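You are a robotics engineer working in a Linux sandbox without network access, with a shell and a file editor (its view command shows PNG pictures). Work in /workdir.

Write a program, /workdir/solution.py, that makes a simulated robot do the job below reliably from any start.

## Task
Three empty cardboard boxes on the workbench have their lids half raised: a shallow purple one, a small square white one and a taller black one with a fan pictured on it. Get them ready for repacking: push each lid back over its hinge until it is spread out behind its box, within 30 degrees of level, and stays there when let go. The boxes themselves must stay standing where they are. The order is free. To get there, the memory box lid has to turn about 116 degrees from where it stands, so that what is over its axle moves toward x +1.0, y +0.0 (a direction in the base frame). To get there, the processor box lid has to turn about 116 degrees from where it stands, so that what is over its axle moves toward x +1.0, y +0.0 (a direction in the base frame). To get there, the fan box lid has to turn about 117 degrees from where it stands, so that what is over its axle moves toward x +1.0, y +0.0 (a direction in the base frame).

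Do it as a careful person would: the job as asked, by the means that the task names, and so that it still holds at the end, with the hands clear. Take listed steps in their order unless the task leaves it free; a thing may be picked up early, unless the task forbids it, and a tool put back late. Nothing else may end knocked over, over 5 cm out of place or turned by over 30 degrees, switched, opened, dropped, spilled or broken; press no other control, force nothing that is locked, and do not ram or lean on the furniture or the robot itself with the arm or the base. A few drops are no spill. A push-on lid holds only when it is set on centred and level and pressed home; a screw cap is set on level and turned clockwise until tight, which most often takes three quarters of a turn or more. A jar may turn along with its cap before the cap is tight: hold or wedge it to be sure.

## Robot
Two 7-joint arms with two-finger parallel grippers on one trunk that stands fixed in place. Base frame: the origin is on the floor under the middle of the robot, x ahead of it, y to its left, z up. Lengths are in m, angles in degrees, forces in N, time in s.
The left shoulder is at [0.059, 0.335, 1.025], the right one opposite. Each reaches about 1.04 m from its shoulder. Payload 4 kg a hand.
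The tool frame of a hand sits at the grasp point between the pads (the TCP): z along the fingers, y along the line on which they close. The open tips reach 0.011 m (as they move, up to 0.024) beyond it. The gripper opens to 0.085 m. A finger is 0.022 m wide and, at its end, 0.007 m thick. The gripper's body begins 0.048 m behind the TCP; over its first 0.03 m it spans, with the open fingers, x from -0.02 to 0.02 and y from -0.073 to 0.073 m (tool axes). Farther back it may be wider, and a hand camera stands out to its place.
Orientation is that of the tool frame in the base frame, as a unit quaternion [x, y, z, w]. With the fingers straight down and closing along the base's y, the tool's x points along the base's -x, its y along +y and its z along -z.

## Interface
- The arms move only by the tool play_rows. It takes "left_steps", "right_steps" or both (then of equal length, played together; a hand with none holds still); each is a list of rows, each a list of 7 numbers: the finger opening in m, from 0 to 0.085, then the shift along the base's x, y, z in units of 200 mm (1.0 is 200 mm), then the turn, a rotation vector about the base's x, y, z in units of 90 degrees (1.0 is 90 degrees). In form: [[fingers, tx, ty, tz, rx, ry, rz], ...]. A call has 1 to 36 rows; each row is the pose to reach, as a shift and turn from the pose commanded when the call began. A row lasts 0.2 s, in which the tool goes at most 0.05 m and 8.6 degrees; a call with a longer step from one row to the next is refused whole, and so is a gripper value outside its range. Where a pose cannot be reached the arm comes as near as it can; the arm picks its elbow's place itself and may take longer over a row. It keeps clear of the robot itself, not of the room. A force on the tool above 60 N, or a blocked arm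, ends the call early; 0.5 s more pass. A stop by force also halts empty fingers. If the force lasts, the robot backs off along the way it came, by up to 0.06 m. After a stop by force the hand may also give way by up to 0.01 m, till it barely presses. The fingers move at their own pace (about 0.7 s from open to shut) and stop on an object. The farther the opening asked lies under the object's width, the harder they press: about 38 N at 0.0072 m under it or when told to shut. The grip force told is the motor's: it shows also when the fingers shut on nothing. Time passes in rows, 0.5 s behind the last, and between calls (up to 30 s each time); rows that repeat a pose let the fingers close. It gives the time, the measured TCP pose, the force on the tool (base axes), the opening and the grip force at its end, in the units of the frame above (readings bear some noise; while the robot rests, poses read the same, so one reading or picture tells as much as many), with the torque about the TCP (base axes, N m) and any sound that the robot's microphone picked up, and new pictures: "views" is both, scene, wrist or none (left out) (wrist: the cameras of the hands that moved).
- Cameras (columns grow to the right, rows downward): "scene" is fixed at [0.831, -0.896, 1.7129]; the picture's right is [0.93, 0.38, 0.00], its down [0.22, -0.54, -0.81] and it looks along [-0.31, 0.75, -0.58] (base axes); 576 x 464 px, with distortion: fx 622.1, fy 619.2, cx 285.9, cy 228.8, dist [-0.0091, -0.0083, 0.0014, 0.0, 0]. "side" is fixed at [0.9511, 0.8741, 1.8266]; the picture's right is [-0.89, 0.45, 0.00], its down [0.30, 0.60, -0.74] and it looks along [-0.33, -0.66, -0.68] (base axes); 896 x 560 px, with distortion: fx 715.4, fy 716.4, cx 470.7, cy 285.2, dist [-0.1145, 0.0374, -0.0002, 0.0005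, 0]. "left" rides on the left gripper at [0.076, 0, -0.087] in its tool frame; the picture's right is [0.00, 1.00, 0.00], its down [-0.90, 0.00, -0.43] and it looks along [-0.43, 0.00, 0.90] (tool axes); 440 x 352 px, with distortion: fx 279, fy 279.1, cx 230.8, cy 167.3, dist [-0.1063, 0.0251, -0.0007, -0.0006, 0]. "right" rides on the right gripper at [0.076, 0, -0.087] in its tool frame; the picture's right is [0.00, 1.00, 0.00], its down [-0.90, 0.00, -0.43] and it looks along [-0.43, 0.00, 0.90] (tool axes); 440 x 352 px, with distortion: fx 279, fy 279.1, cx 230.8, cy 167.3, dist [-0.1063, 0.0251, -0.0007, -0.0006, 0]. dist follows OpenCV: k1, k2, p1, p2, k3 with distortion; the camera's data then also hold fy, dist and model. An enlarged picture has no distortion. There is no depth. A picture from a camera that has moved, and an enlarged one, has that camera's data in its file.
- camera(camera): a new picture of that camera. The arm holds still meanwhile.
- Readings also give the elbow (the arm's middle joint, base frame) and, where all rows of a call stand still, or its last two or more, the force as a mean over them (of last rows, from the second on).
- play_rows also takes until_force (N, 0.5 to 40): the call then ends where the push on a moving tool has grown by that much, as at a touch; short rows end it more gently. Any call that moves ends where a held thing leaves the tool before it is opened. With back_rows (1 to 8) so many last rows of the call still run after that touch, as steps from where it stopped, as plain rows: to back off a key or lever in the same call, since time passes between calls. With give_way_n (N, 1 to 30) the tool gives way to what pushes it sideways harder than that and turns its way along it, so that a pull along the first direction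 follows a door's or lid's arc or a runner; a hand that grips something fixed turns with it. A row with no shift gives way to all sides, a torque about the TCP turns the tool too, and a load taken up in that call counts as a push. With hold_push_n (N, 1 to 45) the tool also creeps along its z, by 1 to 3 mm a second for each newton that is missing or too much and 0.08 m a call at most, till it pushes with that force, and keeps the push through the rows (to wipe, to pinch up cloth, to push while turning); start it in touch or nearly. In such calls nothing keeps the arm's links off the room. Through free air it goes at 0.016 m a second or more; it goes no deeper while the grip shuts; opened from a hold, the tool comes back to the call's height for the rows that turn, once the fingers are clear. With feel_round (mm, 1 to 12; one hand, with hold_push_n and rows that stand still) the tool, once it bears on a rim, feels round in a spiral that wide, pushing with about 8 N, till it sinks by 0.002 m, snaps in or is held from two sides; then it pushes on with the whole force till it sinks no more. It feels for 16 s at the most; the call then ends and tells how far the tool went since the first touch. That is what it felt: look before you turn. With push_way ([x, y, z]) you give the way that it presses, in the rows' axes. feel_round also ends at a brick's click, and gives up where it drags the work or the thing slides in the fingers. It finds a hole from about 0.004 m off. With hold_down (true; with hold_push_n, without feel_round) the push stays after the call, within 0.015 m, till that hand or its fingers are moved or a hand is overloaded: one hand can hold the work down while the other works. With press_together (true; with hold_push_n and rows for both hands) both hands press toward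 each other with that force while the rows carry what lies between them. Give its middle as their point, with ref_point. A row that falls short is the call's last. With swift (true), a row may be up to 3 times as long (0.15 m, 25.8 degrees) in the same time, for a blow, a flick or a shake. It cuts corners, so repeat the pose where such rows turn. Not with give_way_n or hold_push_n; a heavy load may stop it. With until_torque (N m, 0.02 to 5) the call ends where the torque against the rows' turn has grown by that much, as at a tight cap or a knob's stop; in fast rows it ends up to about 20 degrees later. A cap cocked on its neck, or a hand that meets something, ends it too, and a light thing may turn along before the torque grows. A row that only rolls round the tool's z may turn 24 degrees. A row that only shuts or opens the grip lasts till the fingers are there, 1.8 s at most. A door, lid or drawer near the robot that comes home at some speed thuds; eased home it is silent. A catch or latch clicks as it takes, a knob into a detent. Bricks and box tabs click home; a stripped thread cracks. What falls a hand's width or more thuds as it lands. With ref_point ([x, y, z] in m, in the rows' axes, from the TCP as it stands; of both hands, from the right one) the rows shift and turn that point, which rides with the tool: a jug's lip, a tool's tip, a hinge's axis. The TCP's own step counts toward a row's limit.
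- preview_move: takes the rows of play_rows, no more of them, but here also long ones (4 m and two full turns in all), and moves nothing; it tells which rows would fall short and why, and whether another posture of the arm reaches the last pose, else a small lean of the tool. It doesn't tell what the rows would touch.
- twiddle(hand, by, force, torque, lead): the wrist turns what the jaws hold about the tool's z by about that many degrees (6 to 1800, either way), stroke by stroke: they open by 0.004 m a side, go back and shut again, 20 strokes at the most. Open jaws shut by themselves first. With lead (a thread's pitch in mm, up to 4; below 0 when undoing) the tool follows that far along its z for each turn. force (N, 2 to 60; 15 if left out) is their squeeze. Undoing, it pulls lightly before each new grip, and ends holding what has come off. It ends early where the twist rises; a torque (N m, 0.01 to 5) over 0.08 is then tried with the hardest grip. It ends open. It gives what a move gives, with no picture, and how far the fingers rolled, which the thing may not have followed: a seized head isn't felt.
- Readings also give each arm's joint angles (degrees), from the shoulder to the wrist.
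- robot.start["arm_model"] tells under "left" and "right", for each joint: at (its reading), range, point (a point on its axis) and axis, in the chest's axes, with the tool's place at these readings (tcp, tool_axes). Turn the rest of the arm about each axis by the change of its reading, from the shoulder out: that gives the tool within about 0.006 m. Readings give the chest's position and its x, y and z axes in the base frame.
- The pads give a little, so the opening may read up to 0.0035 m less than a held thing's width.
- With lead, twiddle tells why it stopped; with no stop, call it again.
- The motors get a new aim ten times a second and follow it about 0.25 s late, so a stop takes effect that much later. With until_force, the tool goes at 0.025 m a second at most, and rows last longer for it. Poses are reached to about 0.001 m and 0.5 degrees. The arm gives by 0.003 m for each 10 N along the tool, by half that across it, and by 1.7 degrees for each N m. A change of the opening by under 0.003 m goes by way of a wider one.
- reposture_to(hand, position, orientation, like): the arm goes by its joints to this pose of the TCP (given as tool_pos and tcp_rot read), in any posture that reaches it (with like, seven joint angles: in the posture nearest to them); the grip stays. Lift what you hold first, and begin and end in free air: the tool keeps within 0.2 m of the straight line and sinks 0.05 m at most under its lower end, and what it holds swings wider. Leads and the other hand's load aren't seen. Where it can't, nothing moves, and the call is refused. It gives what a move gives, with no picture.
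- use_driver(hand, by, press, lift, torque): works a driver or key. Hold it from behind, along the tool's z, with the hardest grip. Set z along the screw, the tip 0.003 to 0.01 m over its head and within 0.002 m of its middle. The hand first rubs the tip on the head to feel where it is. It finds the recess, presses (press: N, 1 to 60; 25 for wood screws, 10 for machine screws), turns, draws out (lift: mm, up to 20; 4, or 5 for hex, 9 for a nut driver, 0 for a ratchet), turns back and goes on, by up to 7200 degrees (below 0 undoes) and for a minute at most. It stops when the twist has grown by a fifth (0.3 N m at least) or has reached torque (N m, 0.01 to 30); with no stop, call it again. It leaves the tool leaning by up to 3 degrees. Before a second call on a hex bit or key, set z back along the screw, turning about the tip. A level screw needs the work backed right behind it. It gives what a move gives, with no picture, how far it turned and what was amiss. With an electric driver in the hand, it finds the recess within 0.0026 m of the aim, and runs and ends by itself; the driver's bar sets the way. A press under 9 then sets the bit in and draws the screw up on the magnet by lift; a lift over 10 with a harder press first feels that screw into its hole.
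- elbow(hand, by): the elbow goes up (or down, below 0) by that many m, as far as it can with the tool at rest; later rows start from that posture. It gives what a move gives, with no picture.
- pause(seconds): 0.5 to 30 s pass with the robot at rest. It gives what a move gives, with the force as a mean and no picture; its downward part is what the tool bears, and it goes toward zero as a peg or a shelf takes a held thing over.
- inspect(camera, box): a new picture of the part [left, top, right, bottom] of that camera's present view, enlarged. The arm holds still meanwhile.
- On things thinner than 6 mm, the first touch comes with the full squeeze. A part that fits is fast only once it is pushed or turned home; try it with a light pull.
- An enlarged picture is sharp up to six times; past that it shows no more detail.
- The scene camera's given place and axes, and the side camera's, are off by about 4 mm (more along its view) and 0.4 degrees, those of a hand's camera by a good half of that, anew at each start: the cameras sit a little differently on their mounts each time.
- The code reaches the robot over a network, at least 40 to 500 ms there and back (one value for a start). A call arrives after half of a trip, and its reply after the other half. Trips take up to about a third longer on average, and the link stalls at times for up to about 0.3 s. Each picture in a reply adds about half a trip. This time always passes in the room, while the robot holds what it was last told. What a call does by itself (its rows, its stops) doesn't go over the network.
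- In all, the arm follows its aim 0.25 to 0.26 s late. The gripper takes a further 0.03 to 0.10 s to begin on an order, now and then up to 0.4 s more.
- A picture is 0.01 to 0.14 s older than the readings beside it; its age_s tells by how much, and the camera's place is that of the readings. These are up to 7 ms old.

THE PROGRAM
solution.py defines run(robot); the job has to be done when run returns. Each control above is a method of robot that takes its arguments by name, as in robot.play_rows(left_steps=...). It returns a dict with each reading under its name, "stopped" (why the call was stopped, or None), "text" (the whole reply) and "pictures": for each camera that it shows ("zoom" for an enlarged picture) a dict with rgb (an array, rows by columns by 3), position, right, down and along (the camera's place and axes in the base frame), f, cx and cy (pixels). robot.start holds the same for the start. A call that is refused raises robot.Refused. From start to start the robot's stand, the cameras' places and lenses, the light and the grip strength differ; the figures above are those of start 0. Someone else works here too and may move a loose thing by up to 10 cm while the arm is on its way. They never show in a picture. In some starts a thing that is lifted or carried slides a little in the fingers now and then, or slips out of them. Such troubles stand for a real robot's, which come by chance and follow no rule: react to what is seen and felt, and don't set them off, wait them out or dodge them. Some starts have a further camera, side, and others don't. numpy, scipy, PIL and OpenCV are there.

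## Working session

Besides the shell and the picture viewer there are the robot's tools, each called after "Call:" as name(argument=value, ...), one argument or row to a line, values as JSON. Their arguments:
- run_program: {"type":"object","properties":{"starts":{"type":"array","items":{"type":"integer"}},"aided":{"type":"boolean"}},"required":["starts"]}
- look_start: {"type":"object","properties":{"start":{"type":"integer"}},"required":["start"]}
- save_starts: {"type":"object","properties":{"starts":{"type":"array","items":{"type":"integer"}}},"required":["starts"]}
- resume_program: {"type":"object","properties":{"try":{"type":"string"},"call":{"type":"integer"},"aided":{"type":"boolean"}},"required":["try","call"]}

Start 0 reads:
clock: 0.0
left_tool_pos: [0.4136, 0.2012, 1.1378]
left_tcp_rot: [0.0, 1.0, 0.0, 0.001]
left_contact_force: [-0.6, -0.6, 0.0]
left_wrist_torque: [0.0, -0.04, -0.03]
left_gripper_width: 0.085
left_grasp_force: 0.0
left_joint angles: [-15.8, 12.7, -46.2, 79.3, 9.1, 91.7, 150.7]
left_elbow: [0.1419, 0.358, 1.4334]
right_tool_pos: [0.3609, -0.1063, 1.2177]
right_tcp_rot: [0.0, 1.0, 0.0, 0.0]
right_contact_force: [0.0, -0.7, -0.3]
right_wrist_torque: [-0.01, 0.03, 0.0]
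right_gripper_width: 0.0851
right_grasp_force: 0.1
right_joint angles: [34.3, 10.1, -2.9, 63.6, 0.5, 106.3, 143.0]
right_elbow: [0.1256, -0.2946, 1.4386]
chest position: [-0.0, -0.0001, 1.0248]
chest axes: [[1.0, -0.0002, 0.0], [0.0002, 1.0, 0.0], [0.0, 0.0, 1.0]]
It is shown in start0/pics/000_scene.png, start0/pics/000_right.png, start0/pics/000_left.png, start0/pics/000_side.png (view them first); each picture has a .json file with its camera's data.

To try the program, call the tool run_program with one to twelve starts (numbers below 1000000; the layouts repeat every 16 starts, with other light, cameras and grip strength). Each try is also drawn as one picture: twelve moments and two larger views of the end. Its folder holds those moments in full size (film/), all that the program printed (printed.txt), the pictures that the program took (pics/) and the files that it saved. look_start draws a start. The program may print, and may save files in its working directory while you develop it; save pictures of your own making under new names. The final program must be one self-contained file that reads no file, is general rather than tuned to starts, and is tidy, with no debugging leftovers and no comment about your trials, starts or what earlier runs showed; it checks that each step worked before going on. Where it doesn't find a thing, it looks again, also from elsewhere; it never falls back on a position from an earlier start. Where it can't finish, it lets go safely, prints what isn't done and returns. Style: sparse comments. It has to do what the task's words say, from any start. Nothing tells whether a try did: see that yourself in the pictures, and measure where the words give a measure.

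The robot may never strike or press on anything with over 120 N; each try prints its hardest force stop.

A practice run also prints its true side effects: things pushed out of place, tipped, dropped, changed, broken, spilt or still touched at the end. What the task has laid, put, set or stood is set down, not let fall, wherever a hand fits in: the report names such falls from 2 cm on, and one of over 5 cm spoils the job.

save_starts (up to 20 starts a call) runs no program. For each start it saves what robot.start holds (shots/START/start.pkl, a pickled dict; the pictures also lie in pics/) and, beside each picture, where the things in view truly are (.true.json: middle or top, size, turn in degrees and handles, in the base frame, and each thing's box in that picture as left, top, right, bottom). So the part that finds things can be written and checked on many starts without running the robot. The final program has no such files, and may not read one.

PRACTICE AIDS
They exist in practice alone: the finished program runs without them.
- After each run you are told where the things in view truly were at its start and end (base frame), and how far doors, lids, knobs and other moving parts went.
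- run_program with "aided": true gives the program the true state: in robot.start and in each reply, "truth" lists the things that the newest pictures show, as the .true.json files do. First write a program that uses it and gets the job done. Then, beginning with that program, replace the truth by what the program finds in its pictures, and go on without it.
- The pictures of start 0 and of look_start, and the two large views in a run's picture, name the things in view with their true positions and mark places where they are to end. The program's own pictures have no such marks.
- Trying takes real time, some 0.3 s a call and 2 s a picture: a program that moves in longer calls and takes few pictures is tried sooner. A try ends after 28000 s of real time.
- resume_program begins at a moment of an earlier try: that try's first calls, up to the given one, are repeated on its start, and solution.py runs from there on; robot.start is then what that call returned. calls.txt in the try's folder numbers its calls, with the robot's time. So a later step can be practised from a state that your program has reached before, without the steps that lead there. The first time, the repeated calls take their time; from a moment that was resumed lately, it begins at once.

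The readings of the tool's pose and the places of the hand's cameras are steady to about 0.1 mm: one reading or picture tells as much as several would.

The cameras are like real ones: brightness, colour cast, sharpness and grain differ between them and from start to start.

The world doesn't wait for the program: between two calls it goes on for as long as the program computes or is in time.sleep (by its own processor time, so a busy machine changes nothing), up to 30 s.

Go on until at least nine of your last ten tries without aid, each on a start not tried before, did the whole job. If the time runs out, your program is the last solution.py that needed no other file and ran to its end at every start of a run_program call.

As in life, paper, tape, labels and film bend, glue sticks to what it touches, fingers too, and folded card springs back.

```bash
cd /workdir; ls -laR . | head -50; cat start0/pics/*.json; nproc; python -V
```

```text
.:
total 16
drwxr-xr-x  4 agent agent 4096 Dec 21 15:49 .
drwxr-xr-x 22 root  root  4096 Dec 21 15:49 ..
drwxr-xr-x  2 agent agent 4096 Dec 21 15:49 pics
drwxr-xr-x  3 agent agent 4096 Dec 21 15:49 start0

./pics:
total 8
drwxr-xr-x 2 agent agent 4096 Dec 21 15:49 .
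drwxr-xr-x 4 agent agent 4096 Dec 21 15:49 ..

./start0:
total 12
drwxr-xr-x 3 agent agent 4096 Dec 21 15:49 .
drwxr-xr-x 4 agent agent 4096 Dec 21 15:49 ..
drwxr-xr-x 2 agent agent 4096 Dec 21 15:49 pics

./start0/pics:
total 1436
drwxr-xr-x 2 agent agent   4096 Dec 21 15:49 .
drwxr-xr-x 3 agent agent   4096 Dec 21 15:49 ..
-rw-r--r-- 1 agent agent    273 Jan  1  1970 000_left.json
-rw-r--r-- 1 agent agent 187552 Jan  1  1970 000_left.png
-rw-r--r-- 1 agent agent    275 Jan  1  1970 000_right.json
-rw-r--r-- 1 agent agent 190838 Jan  1  1970 000_right.png
-rw-r--r-- 1 agent agent    270 Jan  1  1970 000_scene.json
-rw-r--r-- 1 agent agent 374232 Jan  1  1970 000_scene.png
-rw-r--r-- 1 agent agent    277 Jan  1  1970 000_side.json
-rw-r--r-- 1 agent agent 687583 Jan  1  1970 000_side.png
{"position": [0.3377, 0.2007, 1.2249], "right": [0.001, 1.0, 0.001], "down": [0.9017, -0.0014, 0.4322], "along": [0.4322, 0.0005, -0.9017], "f": 279.0, "cx": 230.8, "cy": 167.3, "fy": 279.1, "dist": [-0.1063, 0.0251, -0.0007, -0.0006, 0], "model": "radial", "age_s": 0.039}{"position": [0.2852, -0.1062, 1.3055], "right": [0.0006, 1.0, 0.0015], "down": [0.9021, -0.0011, 0.4316], "along": [0.4316, 0.001, -0.9021], "f": 279.0, "cx": 230.8, "cy": 167.3, "fy": 279.1, "dist": [-0.1063, 0.0251, -0.0007, -0.0006, 0], "model": "radial", "age_s": 0.022}{"position": [0.831, -0.896, 1.7129], "right": [0.9262, 0.3771, 0.0], "down": [0.2187, -0.5372, -0.8146], "along": [-0.3072, 0.7545, -0.58], "f": 622.1, "cx": 285.9, "cy": 228.8, "fy": 619.2, "dist": [-0.0091, -0.0083, 0.0014, 0.0, 0], "model": "radial", "age_s": 0.049}{"position": [0.9511, 0.8741, 1.8266], "right": [-0.8929, 0.4503, 0.0], "down": [0.3041, 0.6031, -0.7374], "along": [-0.3321, -0.6584, -0.6754], "f": 715.4, "cx": 470.7, "cy": 285.2, "fy":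 716.4, "dist": [-0.1145, 0.0374, -0.0002, 0.0005, 0], "model": "radial", "age_s": 0.054}2
Python 3.13.15
```

View /workdir/start0/pics/000_scene.png

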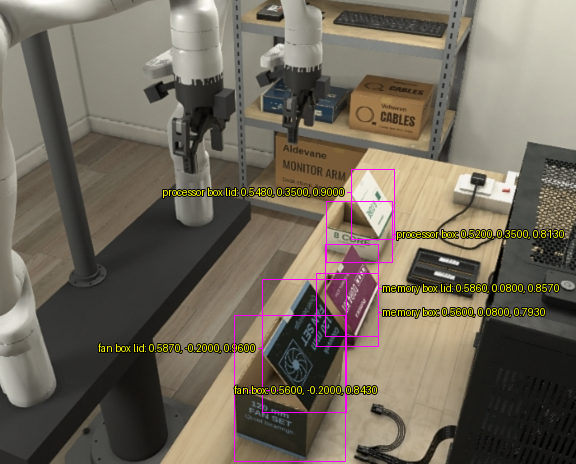

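View /workdir/start0/pics/000_side.png

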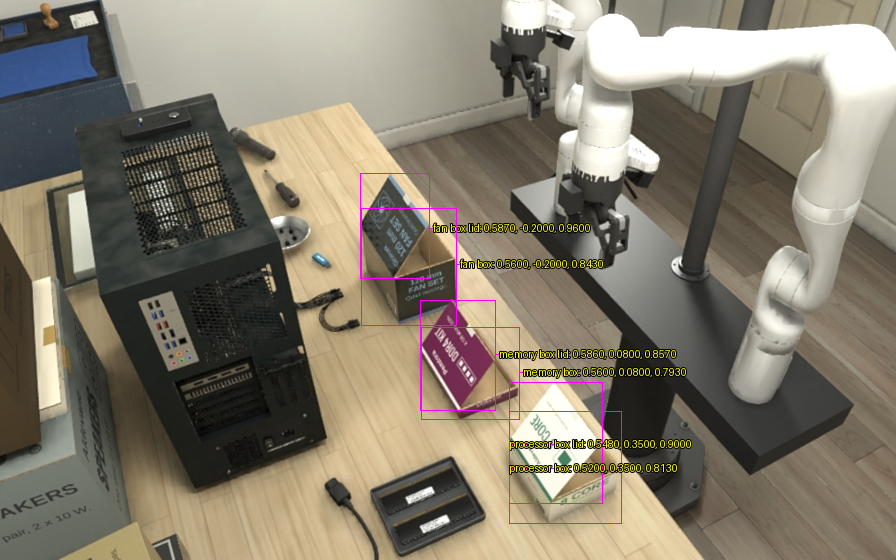

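View /workdir/start0/pics/000_left.png

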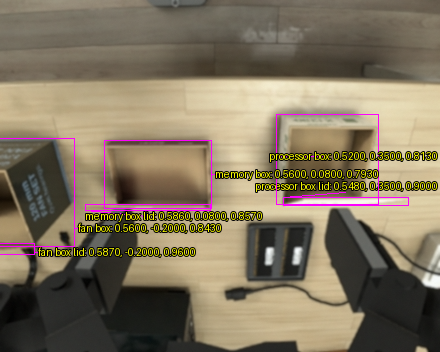

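View /workdir/start0/pics/000_right.png

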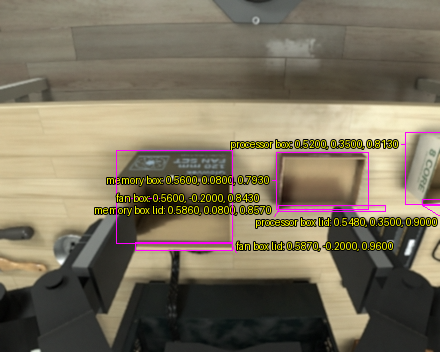

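Call:
save_starts(
  starts=[0,1,2,3,4,5,6,7,8,9,10,11,12,13,14,15],
)

```text
shots/0: start.pkl, pics/000_scene.true.json, pics/000_right.true.json, pics/000_left.true.json, pics/000_side.true.json
shots/1: start.pkl, pics/000_scene.true.json, pics/000_right.true.json, pics/000_left.true.json, pics/000_side.true.json
shots/2: start.pkl, pics/000_scene.true.json, pics/000_right.true.json, pics/000_left.true.json, pics/000_side.true.json
shots/3: start.pkl, pics/000_scene.true.json, pics/000_right.true.json, pics/000_left.true.json, pics/000_side.true.json
shots/4: start.pkl, pics/000_scene.true.json, pics/000_right.true.json, pics/000_left.true.json, pics/000_side.true.json
shots/5: start.pkl, pics/000_scene.true.json, pics/000_right.true.json, pics/000_left.true.json, pics/000_side.true.json
shots/6: start.pkl, pics/000_scene.true.json, pics/000_right.true.json, pics/000_left.true.json, pics/000_side.true.json
shots/7: start.pkl, pics/000_scene.true.json, pics/000_right.true.json, pics/000_left.true.json, pics/000_side.true.json
shots/8: start.pkl, pics/000_scene.true.json, pics/000_right.true.json, pics/000_left.true.json, pics/000_side.true.json
shots/9: start.pkl, pics/000_scene.true.json, pics/000_right.true.json, pics/000_left.true.json, pics/000_side.true.json
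shots/10: start.pkl, pics/000_scene.true.json, pics/000_right.true.json, pics/000_left.true.json, pics/000_side.true.json
shots/11: start.pkl, pics/000_scene.true.json, pics/000_right.true.json, pics/000_left.true.json, pics/000_side.true.json
shots/12: start.pkl, pics/000_scene.true.json, pics/000_right.true.json, pics/000_left.true.json, pics/000_side.true.json
shots/13: start.pkl, pics/000_scene.true.json, pics/000_right.true.json, pics/000_left.true.json, pics/000_side.true.json
shots/14: start.pkl, pics/000_scene.true.json, pics/000_right.true.json, pics/000_left.true.json, pics/000_side.true.json
shots/15: start.pkl, pics/000_scene.true.json, pics/000_right.true.json, pics/000_left.true.json, pics/000_side.true.json
```

```bash
cd /workdir; ls -R shots/0 shots/1; cat shots/0/pics/000_scene.true.json; echo; python -c "
import pickle
s=pickle.load(open('shots/0/start.pkl','rb'))
for k,v in s.items():
    if k=='pictures':
        for c,p in v.items(): print(c,{a:(b if a!='rgb' else b.shape) for a,b in p.items()})
    else: print(k,repr(v))
"
```

```text
shots/0:
pics
start.pkl

shots/0/pics:
000_left.json
000_left.png
000_left.true.json
000_right.json
000_right.png
000_right.true.json
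000_scene.json
000_scene.png
000_scene.true.json
000_side.json
000_side.png
000_side.true.json

shots/1:
pics
start.pkl

shots/1/pics:
000_left.json
000_left.png
000_left.true.json
000_right.json
000_right.png
000_right.true.json
000_scene.json
000_scene.png
000_scene.true.json
000_side.json
000_side.png
000_side.true.json
{"time_s": 0.0, "things": [{"name": "memory box lid", "centre": [0.586, 0.08, 0.857], "handles": [[0.551, 0.08, 0.905]], "moves": "turns", "axis": [0.0, 1.0, 0.0], "pivot": [0.62, 0.08, 0.807], "now": 54.2, "shut_open": [0.0, 170.0], "box": [325, 244, 378, 336]}, {"name": "processor box lid", "centre": [0.548, 0.35, 0.9], "handles": [[0.51, 0.35, 0.953]], "moves": "turns", "axis": [0.0, 1.0, 0.0], "pivot": [0.585, 0.35, 0.847], "now": 53.9, "shut_open": [0.0, 170.0], "box": [351, 169, 394, 239]}, {"name": "fan box lid", "centre": [0.587, -0.2, 0.96], "handles": [[0.548, -0.2, 1.012]], "moves": "turns", "axis": [0.0, 1.0, 0.0], "pivot": [0.625, -0.2, 0.907], "now": 53.0, "shut_open": [0.0, 170.0], "box": [262, 279, 346, 412]}, {"name": "processor box", "centre": [0.52, 0.35, 0.813], "size": [0.13, 0.13, 0.067], "yaw": -90.0, "tilt": 0, "foot_top_z": [0.78, 0.847], "box": [326, 201, 392, 262]}, {"name": "memory box", "centre": [0.56, 0.08, 0.793], "size": [0.17, 0.12, 0.027], "yaw": -90.0, "tilt": 0, "foot_top_z": [0.78, 0.807], "box": [316, 273, 378, 346]}, {"name": "fan box", "centre": [0.56, -0.2, 0.843], "size": [0.19, 0.13, 0.127], "yaw": -90.0, "tilt": 0, "foot_top_z": [0.78, 0.907], "box": [234, 315, 345, 461]}]}
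stopped None
text 'clock: 0.0\nleft_tool_pos: [0.4136, 0.2012, 1.1378]\nleft_tcp_rot: [0.0, 1.0, 0.0, 0.001]\nleft_contact_force: [-0.6, -0.6, 0.0]\nleft_wrist_torque: [0.0, -0.04, -0.03]\nleft_gripper_width: 0.085\nleft_grasp_force: 0.0\nleft_joint angles: [-15.8, 12.7, -46.2, 79.3, 9.1, 91.7, 150.7]\nleft_elbow: [0.1419, 0.358, 1.4334]\nright_tool_pos: [0.3609, -0.1063, 1.2177]\nright_tcp_rot: [0.0, 1.0, 0.0, 0.0]\nright_contact_force: [0.0, -0.7, -0.3]\nright_wrist_torque: [-0.01, 0.03, 0.0]\nright_gripper_width: 0.0851\nright_grasp_force: 0.1\nright_joint angles: [34.3, 10.1, -2.9, 63.6, 0.5, 106.3, 143.0]\nright_elbow: [0.1256, -0.2946, 1.4386]\nchest position: [-0.0, -0.0001, 1.0248]\nchest axes: [[1.0, -0.0002, 0.0], [0.0002, 1.0, 0.0], [0.0, 0.0, 1.0]]'
clock 0.0
left_tool_pos [0.4136, 0.2012, 1.1378]
left_tcp_rot [0.0, 1.0, 0.0, 0.001]
left_contact_force [-0.6, -0.6, 0.0]
left_wrist_torque [0.0, -0.04, -0.03]
left_gripper_width 0.085
left_grasp_force 0.0
left_joint angles [-15.8, 12.7, -46.2, 79.3, 9.1, 91.7, 150.7]
left_elbow [0.1419, 0.358, 1.4334]
right_tool_pos [0.3609, -0.1063, 1.2177]
right_tcp_rot [0.0, 1.0, 0.0, 0.0]
right_contact_force [0.0, -0.7, -0.3]
right_wrist_torque [-0.01, 0.03, 0.0]
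right_gripper_width 0.0851
right_grasp_force 0.1
right_joint angles [34.3, 10.1, -2.9, 63.6, 0.5, 106.3, 143.0]
right_elbow [0.1256, -0.2946, 1.4386]
chest position [-0.0, -0.0001, 1.0248]
chest axes [[1.0, -0.0002, 0.0], [0.0002, 1.0, 0.0], [0.0, 0.0, 1.0]]
scene {'position': array([ 0.831 , -0.896 ,  1.7129]), 'right': array([0.9262, 0.3771, 0.    ]), 'down': array([ 0.2187, -0.5372, -0.8146]), 'along': array([-0.3072,  0.7545, -0.58  ]), 'f': 622.1, 'cx': 285.9, 'cy': 228.8, 'fy': 619.2, 'dist': array([-0.0091, -0.0083,  0.0014,  0.    ,  0.    ]), 'model': 'radial', 'age_s': 0.049, 'rgb': (464, 576, 3)}
right {'position': array([ 0.2852, -0.1062,  1.3055]), 'right': array([6.0e-04, 1.0e+00, 1.5e-03]), 'down': array([ 0.9021, -0.0011,  0.4316]), 'along': array([ 0.4316,  0.001 , -0.9021]), 'f': 279.0, 'cx': 230.8, 'cy': 167.3, 'fy': 279.1, 'dist': array([-0.1063,  0.0251, -0.0007, -0.0006,  0.    ]), 'model': 'radial', 'age_s': 0.022, 'rgb': (352, 440, 3)}
left {'position': array([0.3377, 0.2007, 1.2249]), 'right': array([0.001, 1.   , 0.001]), 'down': array([ 0.9017, -0.0014,  0.4322]), 'along': array([ 4.322e-01,  5.000e-04, -9.017e-01]), 'f': 279.0, 'cx': 230.8, 'cy': 167.3, 'fy': 279.1, 'dist': array([-0.1063,  0.0251, -0.0007, -0.0006,  0.    ]), 'model': 'radial', 'age_s': 0.039, 'rgb': (352, 440, 3)}
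side {'position': array([0.9511, 0.8741, 1.8266]), 'right': array([-0.8929,  0.4503,  0.    ]), 'down': array([ 0.3041,  0.6031, -0.7374]), 'along': array([-0.3321, -0.6584, -0.6754]), 'f': 715.4, 'cx': 470.7, 'cy': 285.2, 'fy': 716.4, 'dist': array([-0.1145,  0.0374, -0.0002,  0.0005,  0.    ]), 'model': 'radial', 'age_s': 0.054, 'rgb': (560, 896, 3)}
arm_model {'left': {'at': [-15.82, 12.7, -46.17, 79.29, 9.14, 91.75, 150.66], 'range': [[-175.0, 175.0], [-126.0, 126.0], [-175.0, 175.0], [2.0, 145.0], [-175.0, 175.0], [-117.0, 117.0], [-175.0, 175.0]], 'point': [[0.06, 0.33, -0.1284], [0.0585, 0.3352, 0.0], [0.1013, 0.3539, 0.2052], [0.1427, 0.3611, 0.4115], [0.3212, 0.2535, 0.4191], [0.4134, 0.2014, 0.4224], [0.4135, 0.2012, 0.255]], 'axis': [[0.0, 0.0, -1.0], [-0.2726, 0.9621, 0.0], [0.2116, 0.0599, 0.9755], [0.4883, 0.8581, -0.1586], [0.8712, -0.4899, 0.0316], [0.4901, 0.8717, 0.0002], [0.0011, -0.0004, -1.0]], 'slides': [False, False, False, False, False, False, False], 'tcp': [0.4136, 0.2012, 0.1129], 'tool_axes': [[-1.0, 0.0001, -0.0011], [0.0001, 1.0, -0.0004], [0.0011, -0.0004, -1.0]]}, 'right': {'at': [34.27, 10.11, -2.88, 63.58, 0.52, 106.32, 143.04], 'range': [[-175.0, 175.0], [-126.0, 126.0], [-175.0, 175.0], [2.0, 145.0], [-175.0, 175.0], [-117.0, 117.0], [-175.0, 175.0]], 'point': [[0.06, -0.33, -0.1284], [0.063, -0.3344, 0.0], [0.0971, -0.3189, 0.2071], [0.1238, -0.293, 0.4143], [0.2798, -0.1677, 0.4729], [0.3609, -0.1064, 0.5027], [0.3608, -0.1063, 0.3352]], 'axis': [[0.0, 0.0, 1.0], [-0.5631, 0.8264, 0.0], [-0.1451, -0.0988, -0.9845], [-0.6033, 0.7975, 0.0088], [-0.7669, -0.577, -0.2811], [-0.6012, 0.7991, 0.0], [-0.0001, -0.0001, 1.0]], 'slides': [False, False, False, False, False, False, False], 'tcp': [0.3608, -0.1063, 0.1932], 'tool_axes': [[-1.0, 0.0001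, -0.0001], [0.0001, 1.0, 0.0001], [0.0001, 0.0001, -1.0]]}}
```

```bash
cd /workdir; cat > truth.py <<'E'
import json,glob,pickle
def truth(s):
    d={}
    for f in glob.glob(f'/workdir/shots/{s}/pics/*.true.json'):
        for t in json.load(open(f))['things']: d[t['name']]=t
    return d
def start(s): return pickle.load(open(f'/workdir/shots/{s}/start.pkl','rb'))
E
python -c "
from truth import *
for s in range(16):
    d=truth(s); st=start(s)
    print(s,list(st['pictures']),st['left_tool_pos'],st['right_tool_pos'],st['chest position'],st['pictures']['scene']['position'])
    for n in ['memory','processor','fan']:
        b=d.get(n+' box');l=d.get(n+' box lid')
        print('  ',n,b and (b['centre'],b['size'],b['yaw'],b['foot_top_z']),l and (l['pivot'],l['axis'],l['now'],l['shut_open'],l['handles']))
    print('   other',[k for k in d if 'box' not in k])
"
python -c "
from PIL import Image
for cam in ['scene','left','right']:
  ims=[Image.open(f'shots/{s}/pics/000_{cam}.png') for s in range(16)]
  print(cam,[i.size for i in ims])
  W=max(i.size[0] for i in ims);H=max(i.size[1] for i in ims)
  M=Image.new('RGB',(W*4,H*4))
  for k,i in enumerate(ims): M.paste(i,(k%4*W,k//4*H))
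  M.save(f'm_{cam}.png')
"
```

```text
0 ['scene', 'right', 'left', 'side'] [0.4136, 0.2012, 1.1378] [0.3609, -0.1063, 1.2177] [-0.0, -0.0001, 1.0248] [ 0.831  -0.896   1.7129]
   memory ([0.56, 0.08, 0.793], [0.17, 0.12, 0.027], -90.0, [0.78, 0.807]) ([0.62, 0.08, 0.807], [0.0, 1.0, 0.0], 54.2, [0.0, 170.0], [[0.551, 0.08, 0.905]])
   processor ([0.52, 0.35, 0.813], [0.13, 0.13, 0.067], -90.0, [0.78, 0.847]) ([0.585, 0.35, 0.847], [0.0, 1.0, 0.0], 53.9, [0.0, 170.0], [[0.51, 0.35, 0.953]])
   fan ([0.56, -0.2, 0.843], [0.19, 0.13, 0.127], -90.0, [0.78, 0.907]) ([0.625, -0.2, 0.907], [0.0, 1.0, 0.0], 53.0, [0.0, 170.0], [[0.548, -0.2, 1.012]])
   other []
1 ['scene', 'right', 'left', 'side'] [0.3262, 0.1878, 1.1911] [0.4367, -0.144, 1.1378] [0.0, -0.0001, 1.0248] [0.9016 0.4083 1.7121]
   memory ([0.61, 0.03, 0.793], [0.17, 0.12, 0.027], -90.0, [0.78, 0.807]) ([0.67, 0.03, 0.807], [0.0, 1.0, 0.0], 54.2, [0.0, 170.0], [[0.601, 0.03, 0.905]])
   processor None ([0.635, 0.3, 0.847], [0.0, 1.0, 0.0], 53.9, [0.0, 170.0], [[0.56, 0.3, 0.953]])
   fan ([0.61, -0.25, 0.843], [0.19, 0.13, 0.127], -90.0, [0.78, 0.907]) ([0.675, -0.25, 0.907], [0.0, 1.0, 0.0], 53.0, [0.0, 170.0], [[0.598, -0.25, 1.012]])
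   other []
2 ['scene', 'right', 'left', 'side'] [0.4204, 0.1857, 1.1375] [0.3453, -0.149, 1.2057] [0.0003, 0.0001, 1.0249] [0.9617 0.4419 1.6401]
   memory ([0.56, 0.03, 0.793], [0.17, 0.12, 0.027], -90.0, [0.78, 0.807]) ([0.62, 0.03, 0.807], [0.0, 1.0, 0.0], 54.2, [0.0, 170.0], [[0.551, 0.03, 0.905]])
   processor ([0.52, 0.3, 0.813], [0.13, 0.13, 0.067], -90.0, [0.78, 0.847]) ([0.585, 0.3, 0.847], [0.0, 1.0, 0.0], 53.9, [0.0, 170.0], [[0.51, 0.3, 0.953]])
   fan ([0.56, -0.25, 0.843], [0.19, 0.13, 0.127], -90.0, [0.78, 0.907]) ([0.625, -0.25, 0.907], [0.0, 1.0, 0.0], 53.0, [0.0, 170.0], [[0.548, -0.25, 1.012]])
   other []
3 ['scene', 'right', 'left', 'side'] [0.3201, 0.1977, 1.1918] [0.442, -0.1264, 1.1377] [-0.0001, 0.0001, 1.0248] [0.7948 0.6178 1.6365]
   memory ([0.56, 0.08, 0.793], [0.17, 0.12, 0.027], -90.0, [0.78, 0.807]) ([0.62, 0.08, 0.807], [0.0, 1.0, 0.0], 54.2, [0.0, 170.0], [[0.551, 0.08, 0.905]])
   processor None ([0.585, 0.35, 0.847], [0.0, 1.0, 0.0], 53.9, [0.0, 170.0], [[0.51, 0.35, 0.953]])
   fan ([0.56, -0.2, 0.843], [0.19, 0.13, 0.127], -90.0, [0.78, 0.907]) ([0.625, -0.2, 0.907], [0.0, 1.0, 0.0], 53.0, [0.0, 170.0], [[0.548, -0.2, 1.012]])
   other ['spare plug latch', 'spare eight-pin plug']
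4 ['scene', 'right', 'left', 'side'] [0.3394, 0.1625, 1.2159] [0.3494, -0.1396, 1.2024] [-0.0001, 0.0001, 1.0247] [0.5913 0.6505 1.6071]
   memory None ([0.67, 0.03, 0.807], [0.0, 1.0, 0.0], 54.2, [0.0, 170.0], [[0.601, 0.03, 0.905]])
   processor None ([0.635, 0.3, 0.847], [0.0, 1.0, 0.0], 53.9, [0.0, 170.0], [[0.56, 0.3, 0.953]])
   fan None ([0.675, -0.25, 0.907], [0.0, 1.0, 0.0], 53.0, [0.0, 170.0], [[0.598, -0.25, 1.012]])
   other []
5 ['scene', 'right', 'left', 'side'] [0.3336, 0.1742, 1.1927] [0.4236, -0.1788, 1.1375] [0.0001, -0.0, 1.0249] [0.7895 0.9107 1.8025]
   memory ([0.56, 0.03, 0.793], [0.17, 0.12, 0.027], -90.0, [0.78, 0.807]) ([0.62, 0.03, 0.807], [0.0, 1.0, 0.0], 54.2, [0.0, 170.0], [[0.551, 0.03, 0.905]])
   processor None ([0.585, 0.3, 0.847], [0.0, 1.0, 0.0], 53.9, [0.0, 170.0], [[0.51, 0.3, 0.953]])
   fan ([0.56, -0.25, 0.843], [0.19, 0.13, 0.127], -90.0, [0.78, 0.907]) ([0.625, -0.25, 0.907], [0.0, 1.0, 0.0], 53.0, [0.0, 170.0], [[0.548, -0.25, 1.012]])
   other ['spare plug latch']
6 ['scene', 'right', 'left', 'side'] [0.3391, 0.163, 1.1859] [0.3492, -0.1399, 1.2148] [0.0001, -0.0, 1.0247] [ 0.7991 -0.6097  1.5017]
   memory None ([0.62, 0.08, 0.807], [0.0, 1.0, 0.0], 54.2, [0.0, 170.0], [[0.551, 0.08, 0.905]])
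   processor None ([0.585, 0.35, 0.847], [0.0, 1.0, 0.0], 53.9, [0.0, 170.0], [[0.51, 0.35, 0.953]])
   fan ([0.56, -0.2, 0.843], [0.19, 0.13, 0.127], -90.0, [0.78, 0.907]) ([0.625, -0.2, 0.907], [0.0, 1.0, 0.0], 53.0, [0.0, 170.0], [[0.548, -0.2, 1.012]])
   other []
7 ['scene', 'right', 'left', 'side'] [0.418, 0.1913, 1.1376] [0.3572, -0.1179, 1.1676] [-0.0, -0.0001, 1.0248] [0.9923 0.3465 1.7106]
   memory ([0.61, 0.03, 0.793], [0.17, 0.12, 0.027], -90.0, [0.78, 0.807]) ([0.67, 0.03, 0.807], [0.0, 1.0, 0.0], 54.2, [0.0, 170.0], [[0.601, 0.03, 0.905]])
   processor ([0.57, 0.3, 0.813], [0.13, 0.13, 0.067], -90.0, [0.78, 0.847]) ([0.635, 0.3, 0.847], [0.0, 1.0, 0.0], 53.9, [0.0, 170.0], [[0.56, 0.3, 0.953]])
   fan ([0.61, -0.25, 0.843], [0.19, 0.13, 0.127], -90.0, [0.78, 0.907]) ([0.675, -0.25, 0.907], [0.0, 1.0, 0.0], 53.0, [0.0, 170.0], [[0.598, -0.25, 1.012]])
   other []
8 ['scene', 'right', 'left', 'side'] [0.4163, 0.1951, 1.1374] [0.348, -0.1435, 1.2214] [0.0001, 0.0001, 1.0248] [0.5392 0.7521 1.4711]
   memory ([0.56, 0.03, 0.793], [0.17, 0.12, 0.027], -90.0, [0.78, 0.807]) ([0.62, 0.03, 0.807], [0.0, 1.0, 0.0], 54.2, [0.0, 170.0], [[0.551, 0.03, 0.905]])
   processor ([0.52, 0.3, 0.813], [0.13, 0.13, 0.067], -90.0, [0.78, 0.847]) ([0.585, 0.3, 0.847], [0.0, 1.0, 0.0], 53.9, [0.0, 170.0], [[0.51, 0.3, 0.953]])
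   fan None ([0.625, -0.25, 0.907], [0.0, 1.0, 0.0], 53.0, [0.0, 170.0], [[0.548, -0.25, 1.012]])
   other []
9 ['scene', 'right', 'left', 'side'] [0.3936, 0.2377, 1.1376] [0.3542, -0.1264, 1.1702] [0.0002, -0.0001, 1.0248] [ 0.6948 -0.5006  1.6703]
   memory ([0.56, 0.08, 0.793], [0.17, 0.12, 0.027], -90.0, [0.78, 0.807]) ([0.62, 0.08, 0.807], [0.0, 1.0, 0.0], 54.2, [0.0, 170.0], [[0.551, 0.08, 0.905]])
   processor ([0.52, 0.35, 0.813], [0.13, 0.13, 0.067], -90.0, [0.78, 0.847]) ([0.585, 0.35, 0.847], [0.0, 1.0, 0.0], 53.9, [0.0, 170.0], [[0.51, 0.35, 0.953]])
   fan ([0.56, -0.2, 0.843], [0.19, 0.13, 0.127], -90.0, [0.78, 0.907]) ([0.625, -0.2, 0.907], [0.0, 1.0, 0.0], 53.0, [0.0, 170.0], [[0.548, -0.2, 1.012]])
   other []
10 ['scene', 'right', 'left', 'side'] [0.334, 0.1729, 1.1903] [0.3463, -0.1467, 1.1871] [-0.0, -0.0001, 1.0249] [ 0.684  -0.5329  1.6723]
   memory None ([0.67, 0.03, 0.807], [0.0, 1.0, 0.0], 54.2, [0.0, 170.0], [[0.601, 0.03, 0.905]])
   processor None ([0.635, 0.3, 0.847], [0.0, 1.0, 0.0], 53.9, [0.0, 170.0], [[0.56, 0.3, 0.953]])
   fan None ([0.675, -0.25, 0.907], [0.0, 1.0, 0.0], 53.0, [0.0, 170.0], [[0.598, -0.25, 1.012]])
   other []
11 ['scene', 'right', 'left', 'side'] [0.3516, 0.133, 1.2049] [0.3441, -0.152, 1.1764] [-0.0001, 0.0001, 1.0247] [ 0.6029 -0.4624  1.7411]
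   memory None ([0.62, 0.03, 0.807], [0.0, 1.0, 0.0], 54.2, [0.0, 170.0], [[0.551, 0.03, 0.905]])
   processor None ([0.585, 0.3, 0.847], [0.0, 1.0, 0.0], 53.9, [0.0, 170.0], [[0.51, 0.3, 0.953]])
   fan ([0.56, -0.25, 0.843], [0.19, 0.13, 0.127], -90.0, [0.78, 0.907]) ([0.625, -0.25, 0.907], [0.0, 1.0, 0.0], 53.0, [0.0, 170.0], [[0.548, -0.25, 1.012]])
   other []
12 ['scene', 'right', 'left', 'side'] [0.3389, 0.1633, 1.1924] [0.4376, -0.1407, 1.1375] [0.0, 0.0, 1.0247] [ 0.7383 -0.4459  1.7311]
   memory ([0.61, 0.03, 0.793], [0.17, 0.12, 0.027], -90.0, [0.78, 0.807]) ([0.67, 0.03, 0.807], [0.0, 1.0, 0.0], 54.2, [0.0, 170.0], [[0.601, 0.03, 0.905]])
   processor None ([0.635, 0.3, 0.847], [0.0, 1.0, 0.0], 53.9, [0.0, 170.0], [[0.56, 0.3, 0.953]])
   fan ([0.61, -0.25, 0.843], [0.19, 0.13, 0.127], -90.0, [0.78, 0.907]) ([0.675, -0.25, 0.907], [0.0, 1.0, 0.0], 53.0, [0.0, 170.0], [[0.598, -0.25, 1.012]])
   other []
13 ['scene', 'right', 'left', 'side'] [0.4085, 0.2111, 1.1377] [0.3382, -0.1647, 1.1693] [-0.0001, -0.0001, 1.0248] [0.9685 0.5192 1.5702]
   memory ([0.56, 0.03, 0.793], [0.17, 0.12, 0.027], -90.0, [0.78, 0.807]) ([0.62, 0.03, 0.807], [0.0, 1.0, 0.0], 54.2, [0.0, 170.0], [[0.551, 0.03, 0.905]])
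   processor ([0.52, 0.3, 0.813], [0.13, 0.13, 0.067], -90.0, [0.78, 0.847]) ([0.585, 0.3, 0.847], [0.0, 1.0, 0.0], 53.9, [0.0, 170.0], [[0.51, 0.3, 0.953]])
   fan ([0.56, -0.25, 0.843], [0.19, 0.13, 0.127], -90.0, [0.78, 0.907]) ([0.625, -0.25, 0.907], [0.0, 1.0, 0.0], 53.0, [0.0, 170.0], [[0.548, -0.25, 1.012]])
   other []
14 ['scene', 'right', 'left', 'side'] [0.3263, 0.1873, 1.1884] [0.3584, -0.1137, 1.1641] [-0.0, -0.0001, 1.0246] [ 0.8442 -0.5918  1.5405]
   memory None ([0.62, 0.03, 0.807], [0.0, 1.0, 0.0], 54.2, [0.0, 170.0], [[0.551, 0.03, 0.905]])
   processor ([0.52, 0.3, 0.813], [0.13, 0.13, 0.067], -90.0, [0.78, 0.847]) ([0.585, 0.3, 0.847], [0.0, 1.0, 0.0], 53.9, [0.0, 170.0], [[0.51, 0.3, 0.953]])
   fan ([0.56, -0.25, 0.843], [0.19, 0.13, 0.127], -90.0, [0.78, 0.907]) ([0.625, -0.25, 0.907], [0.0, 1.0, 0.0], 53.0, [0.0, 170.0], [[0.548, -0.25, 1.012]])
   other []
15 ['scene', 'right', 'left', 'side'] [0.4305, 0.1617, 1.1376] [0.3436, -0.1534, 1.2108] [-0.0001, 0.0001, 1.0248] [ 0.7825 -0.603   1.5619]
   memory ([0.56, 0.03, 0.793], [0.17, 0.12, 0.027], -90.0, [0.78, 0.807]) ([0.62, 0.03, 0.807], [0.0, 1.0, 0.0], 54.2, [0.0, 170.0], [[0.551, 0.03, 0.905]])
   processor ([0.52, 0.3, 0.813], [0.13, 0.13, 0.067], -90.0, [0.78, 0.847]) ([0.585, 0.3, 0.847], [0.0, 1.0, 0.0], 53.9, [0.0, 170.0], [[0.51, 0.3, 0.953]])
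   fan None ([0.625, -0.25, 0.907], [0.0, 1.0, 0.0], 53.0, [0.0, 170.0], [[0.548, -0.25, 1.012]])
   other []
scene [(576, 464), (576, 464), (576, 464), (576, 464), (576, 464), (576, 464), (576, 464), (576, 464), (576, 464), (576, 464), (576, 464), (576, 464), (576, 464), (576, 464), (576, 464), (576, 464)]
left [(440, 352), (440, 352), (440, 352), (440, 352), (440, 352), (440, 352), (440, 352), (440, 352), (440, 352), (440, 352), (440, 352), (440, 352), (440, 352), (440, 352), (440, 352), (440, 352)]
right [(440, 352), (440, 352), (440, 352), (440, 352), (440, 352), (440, 352), (440, 352), (440, 352), (440, 352), (440, 352), (440, 352), (440, 352), (440, 352), (440, 352), (440, 352), (440, 352)]
```

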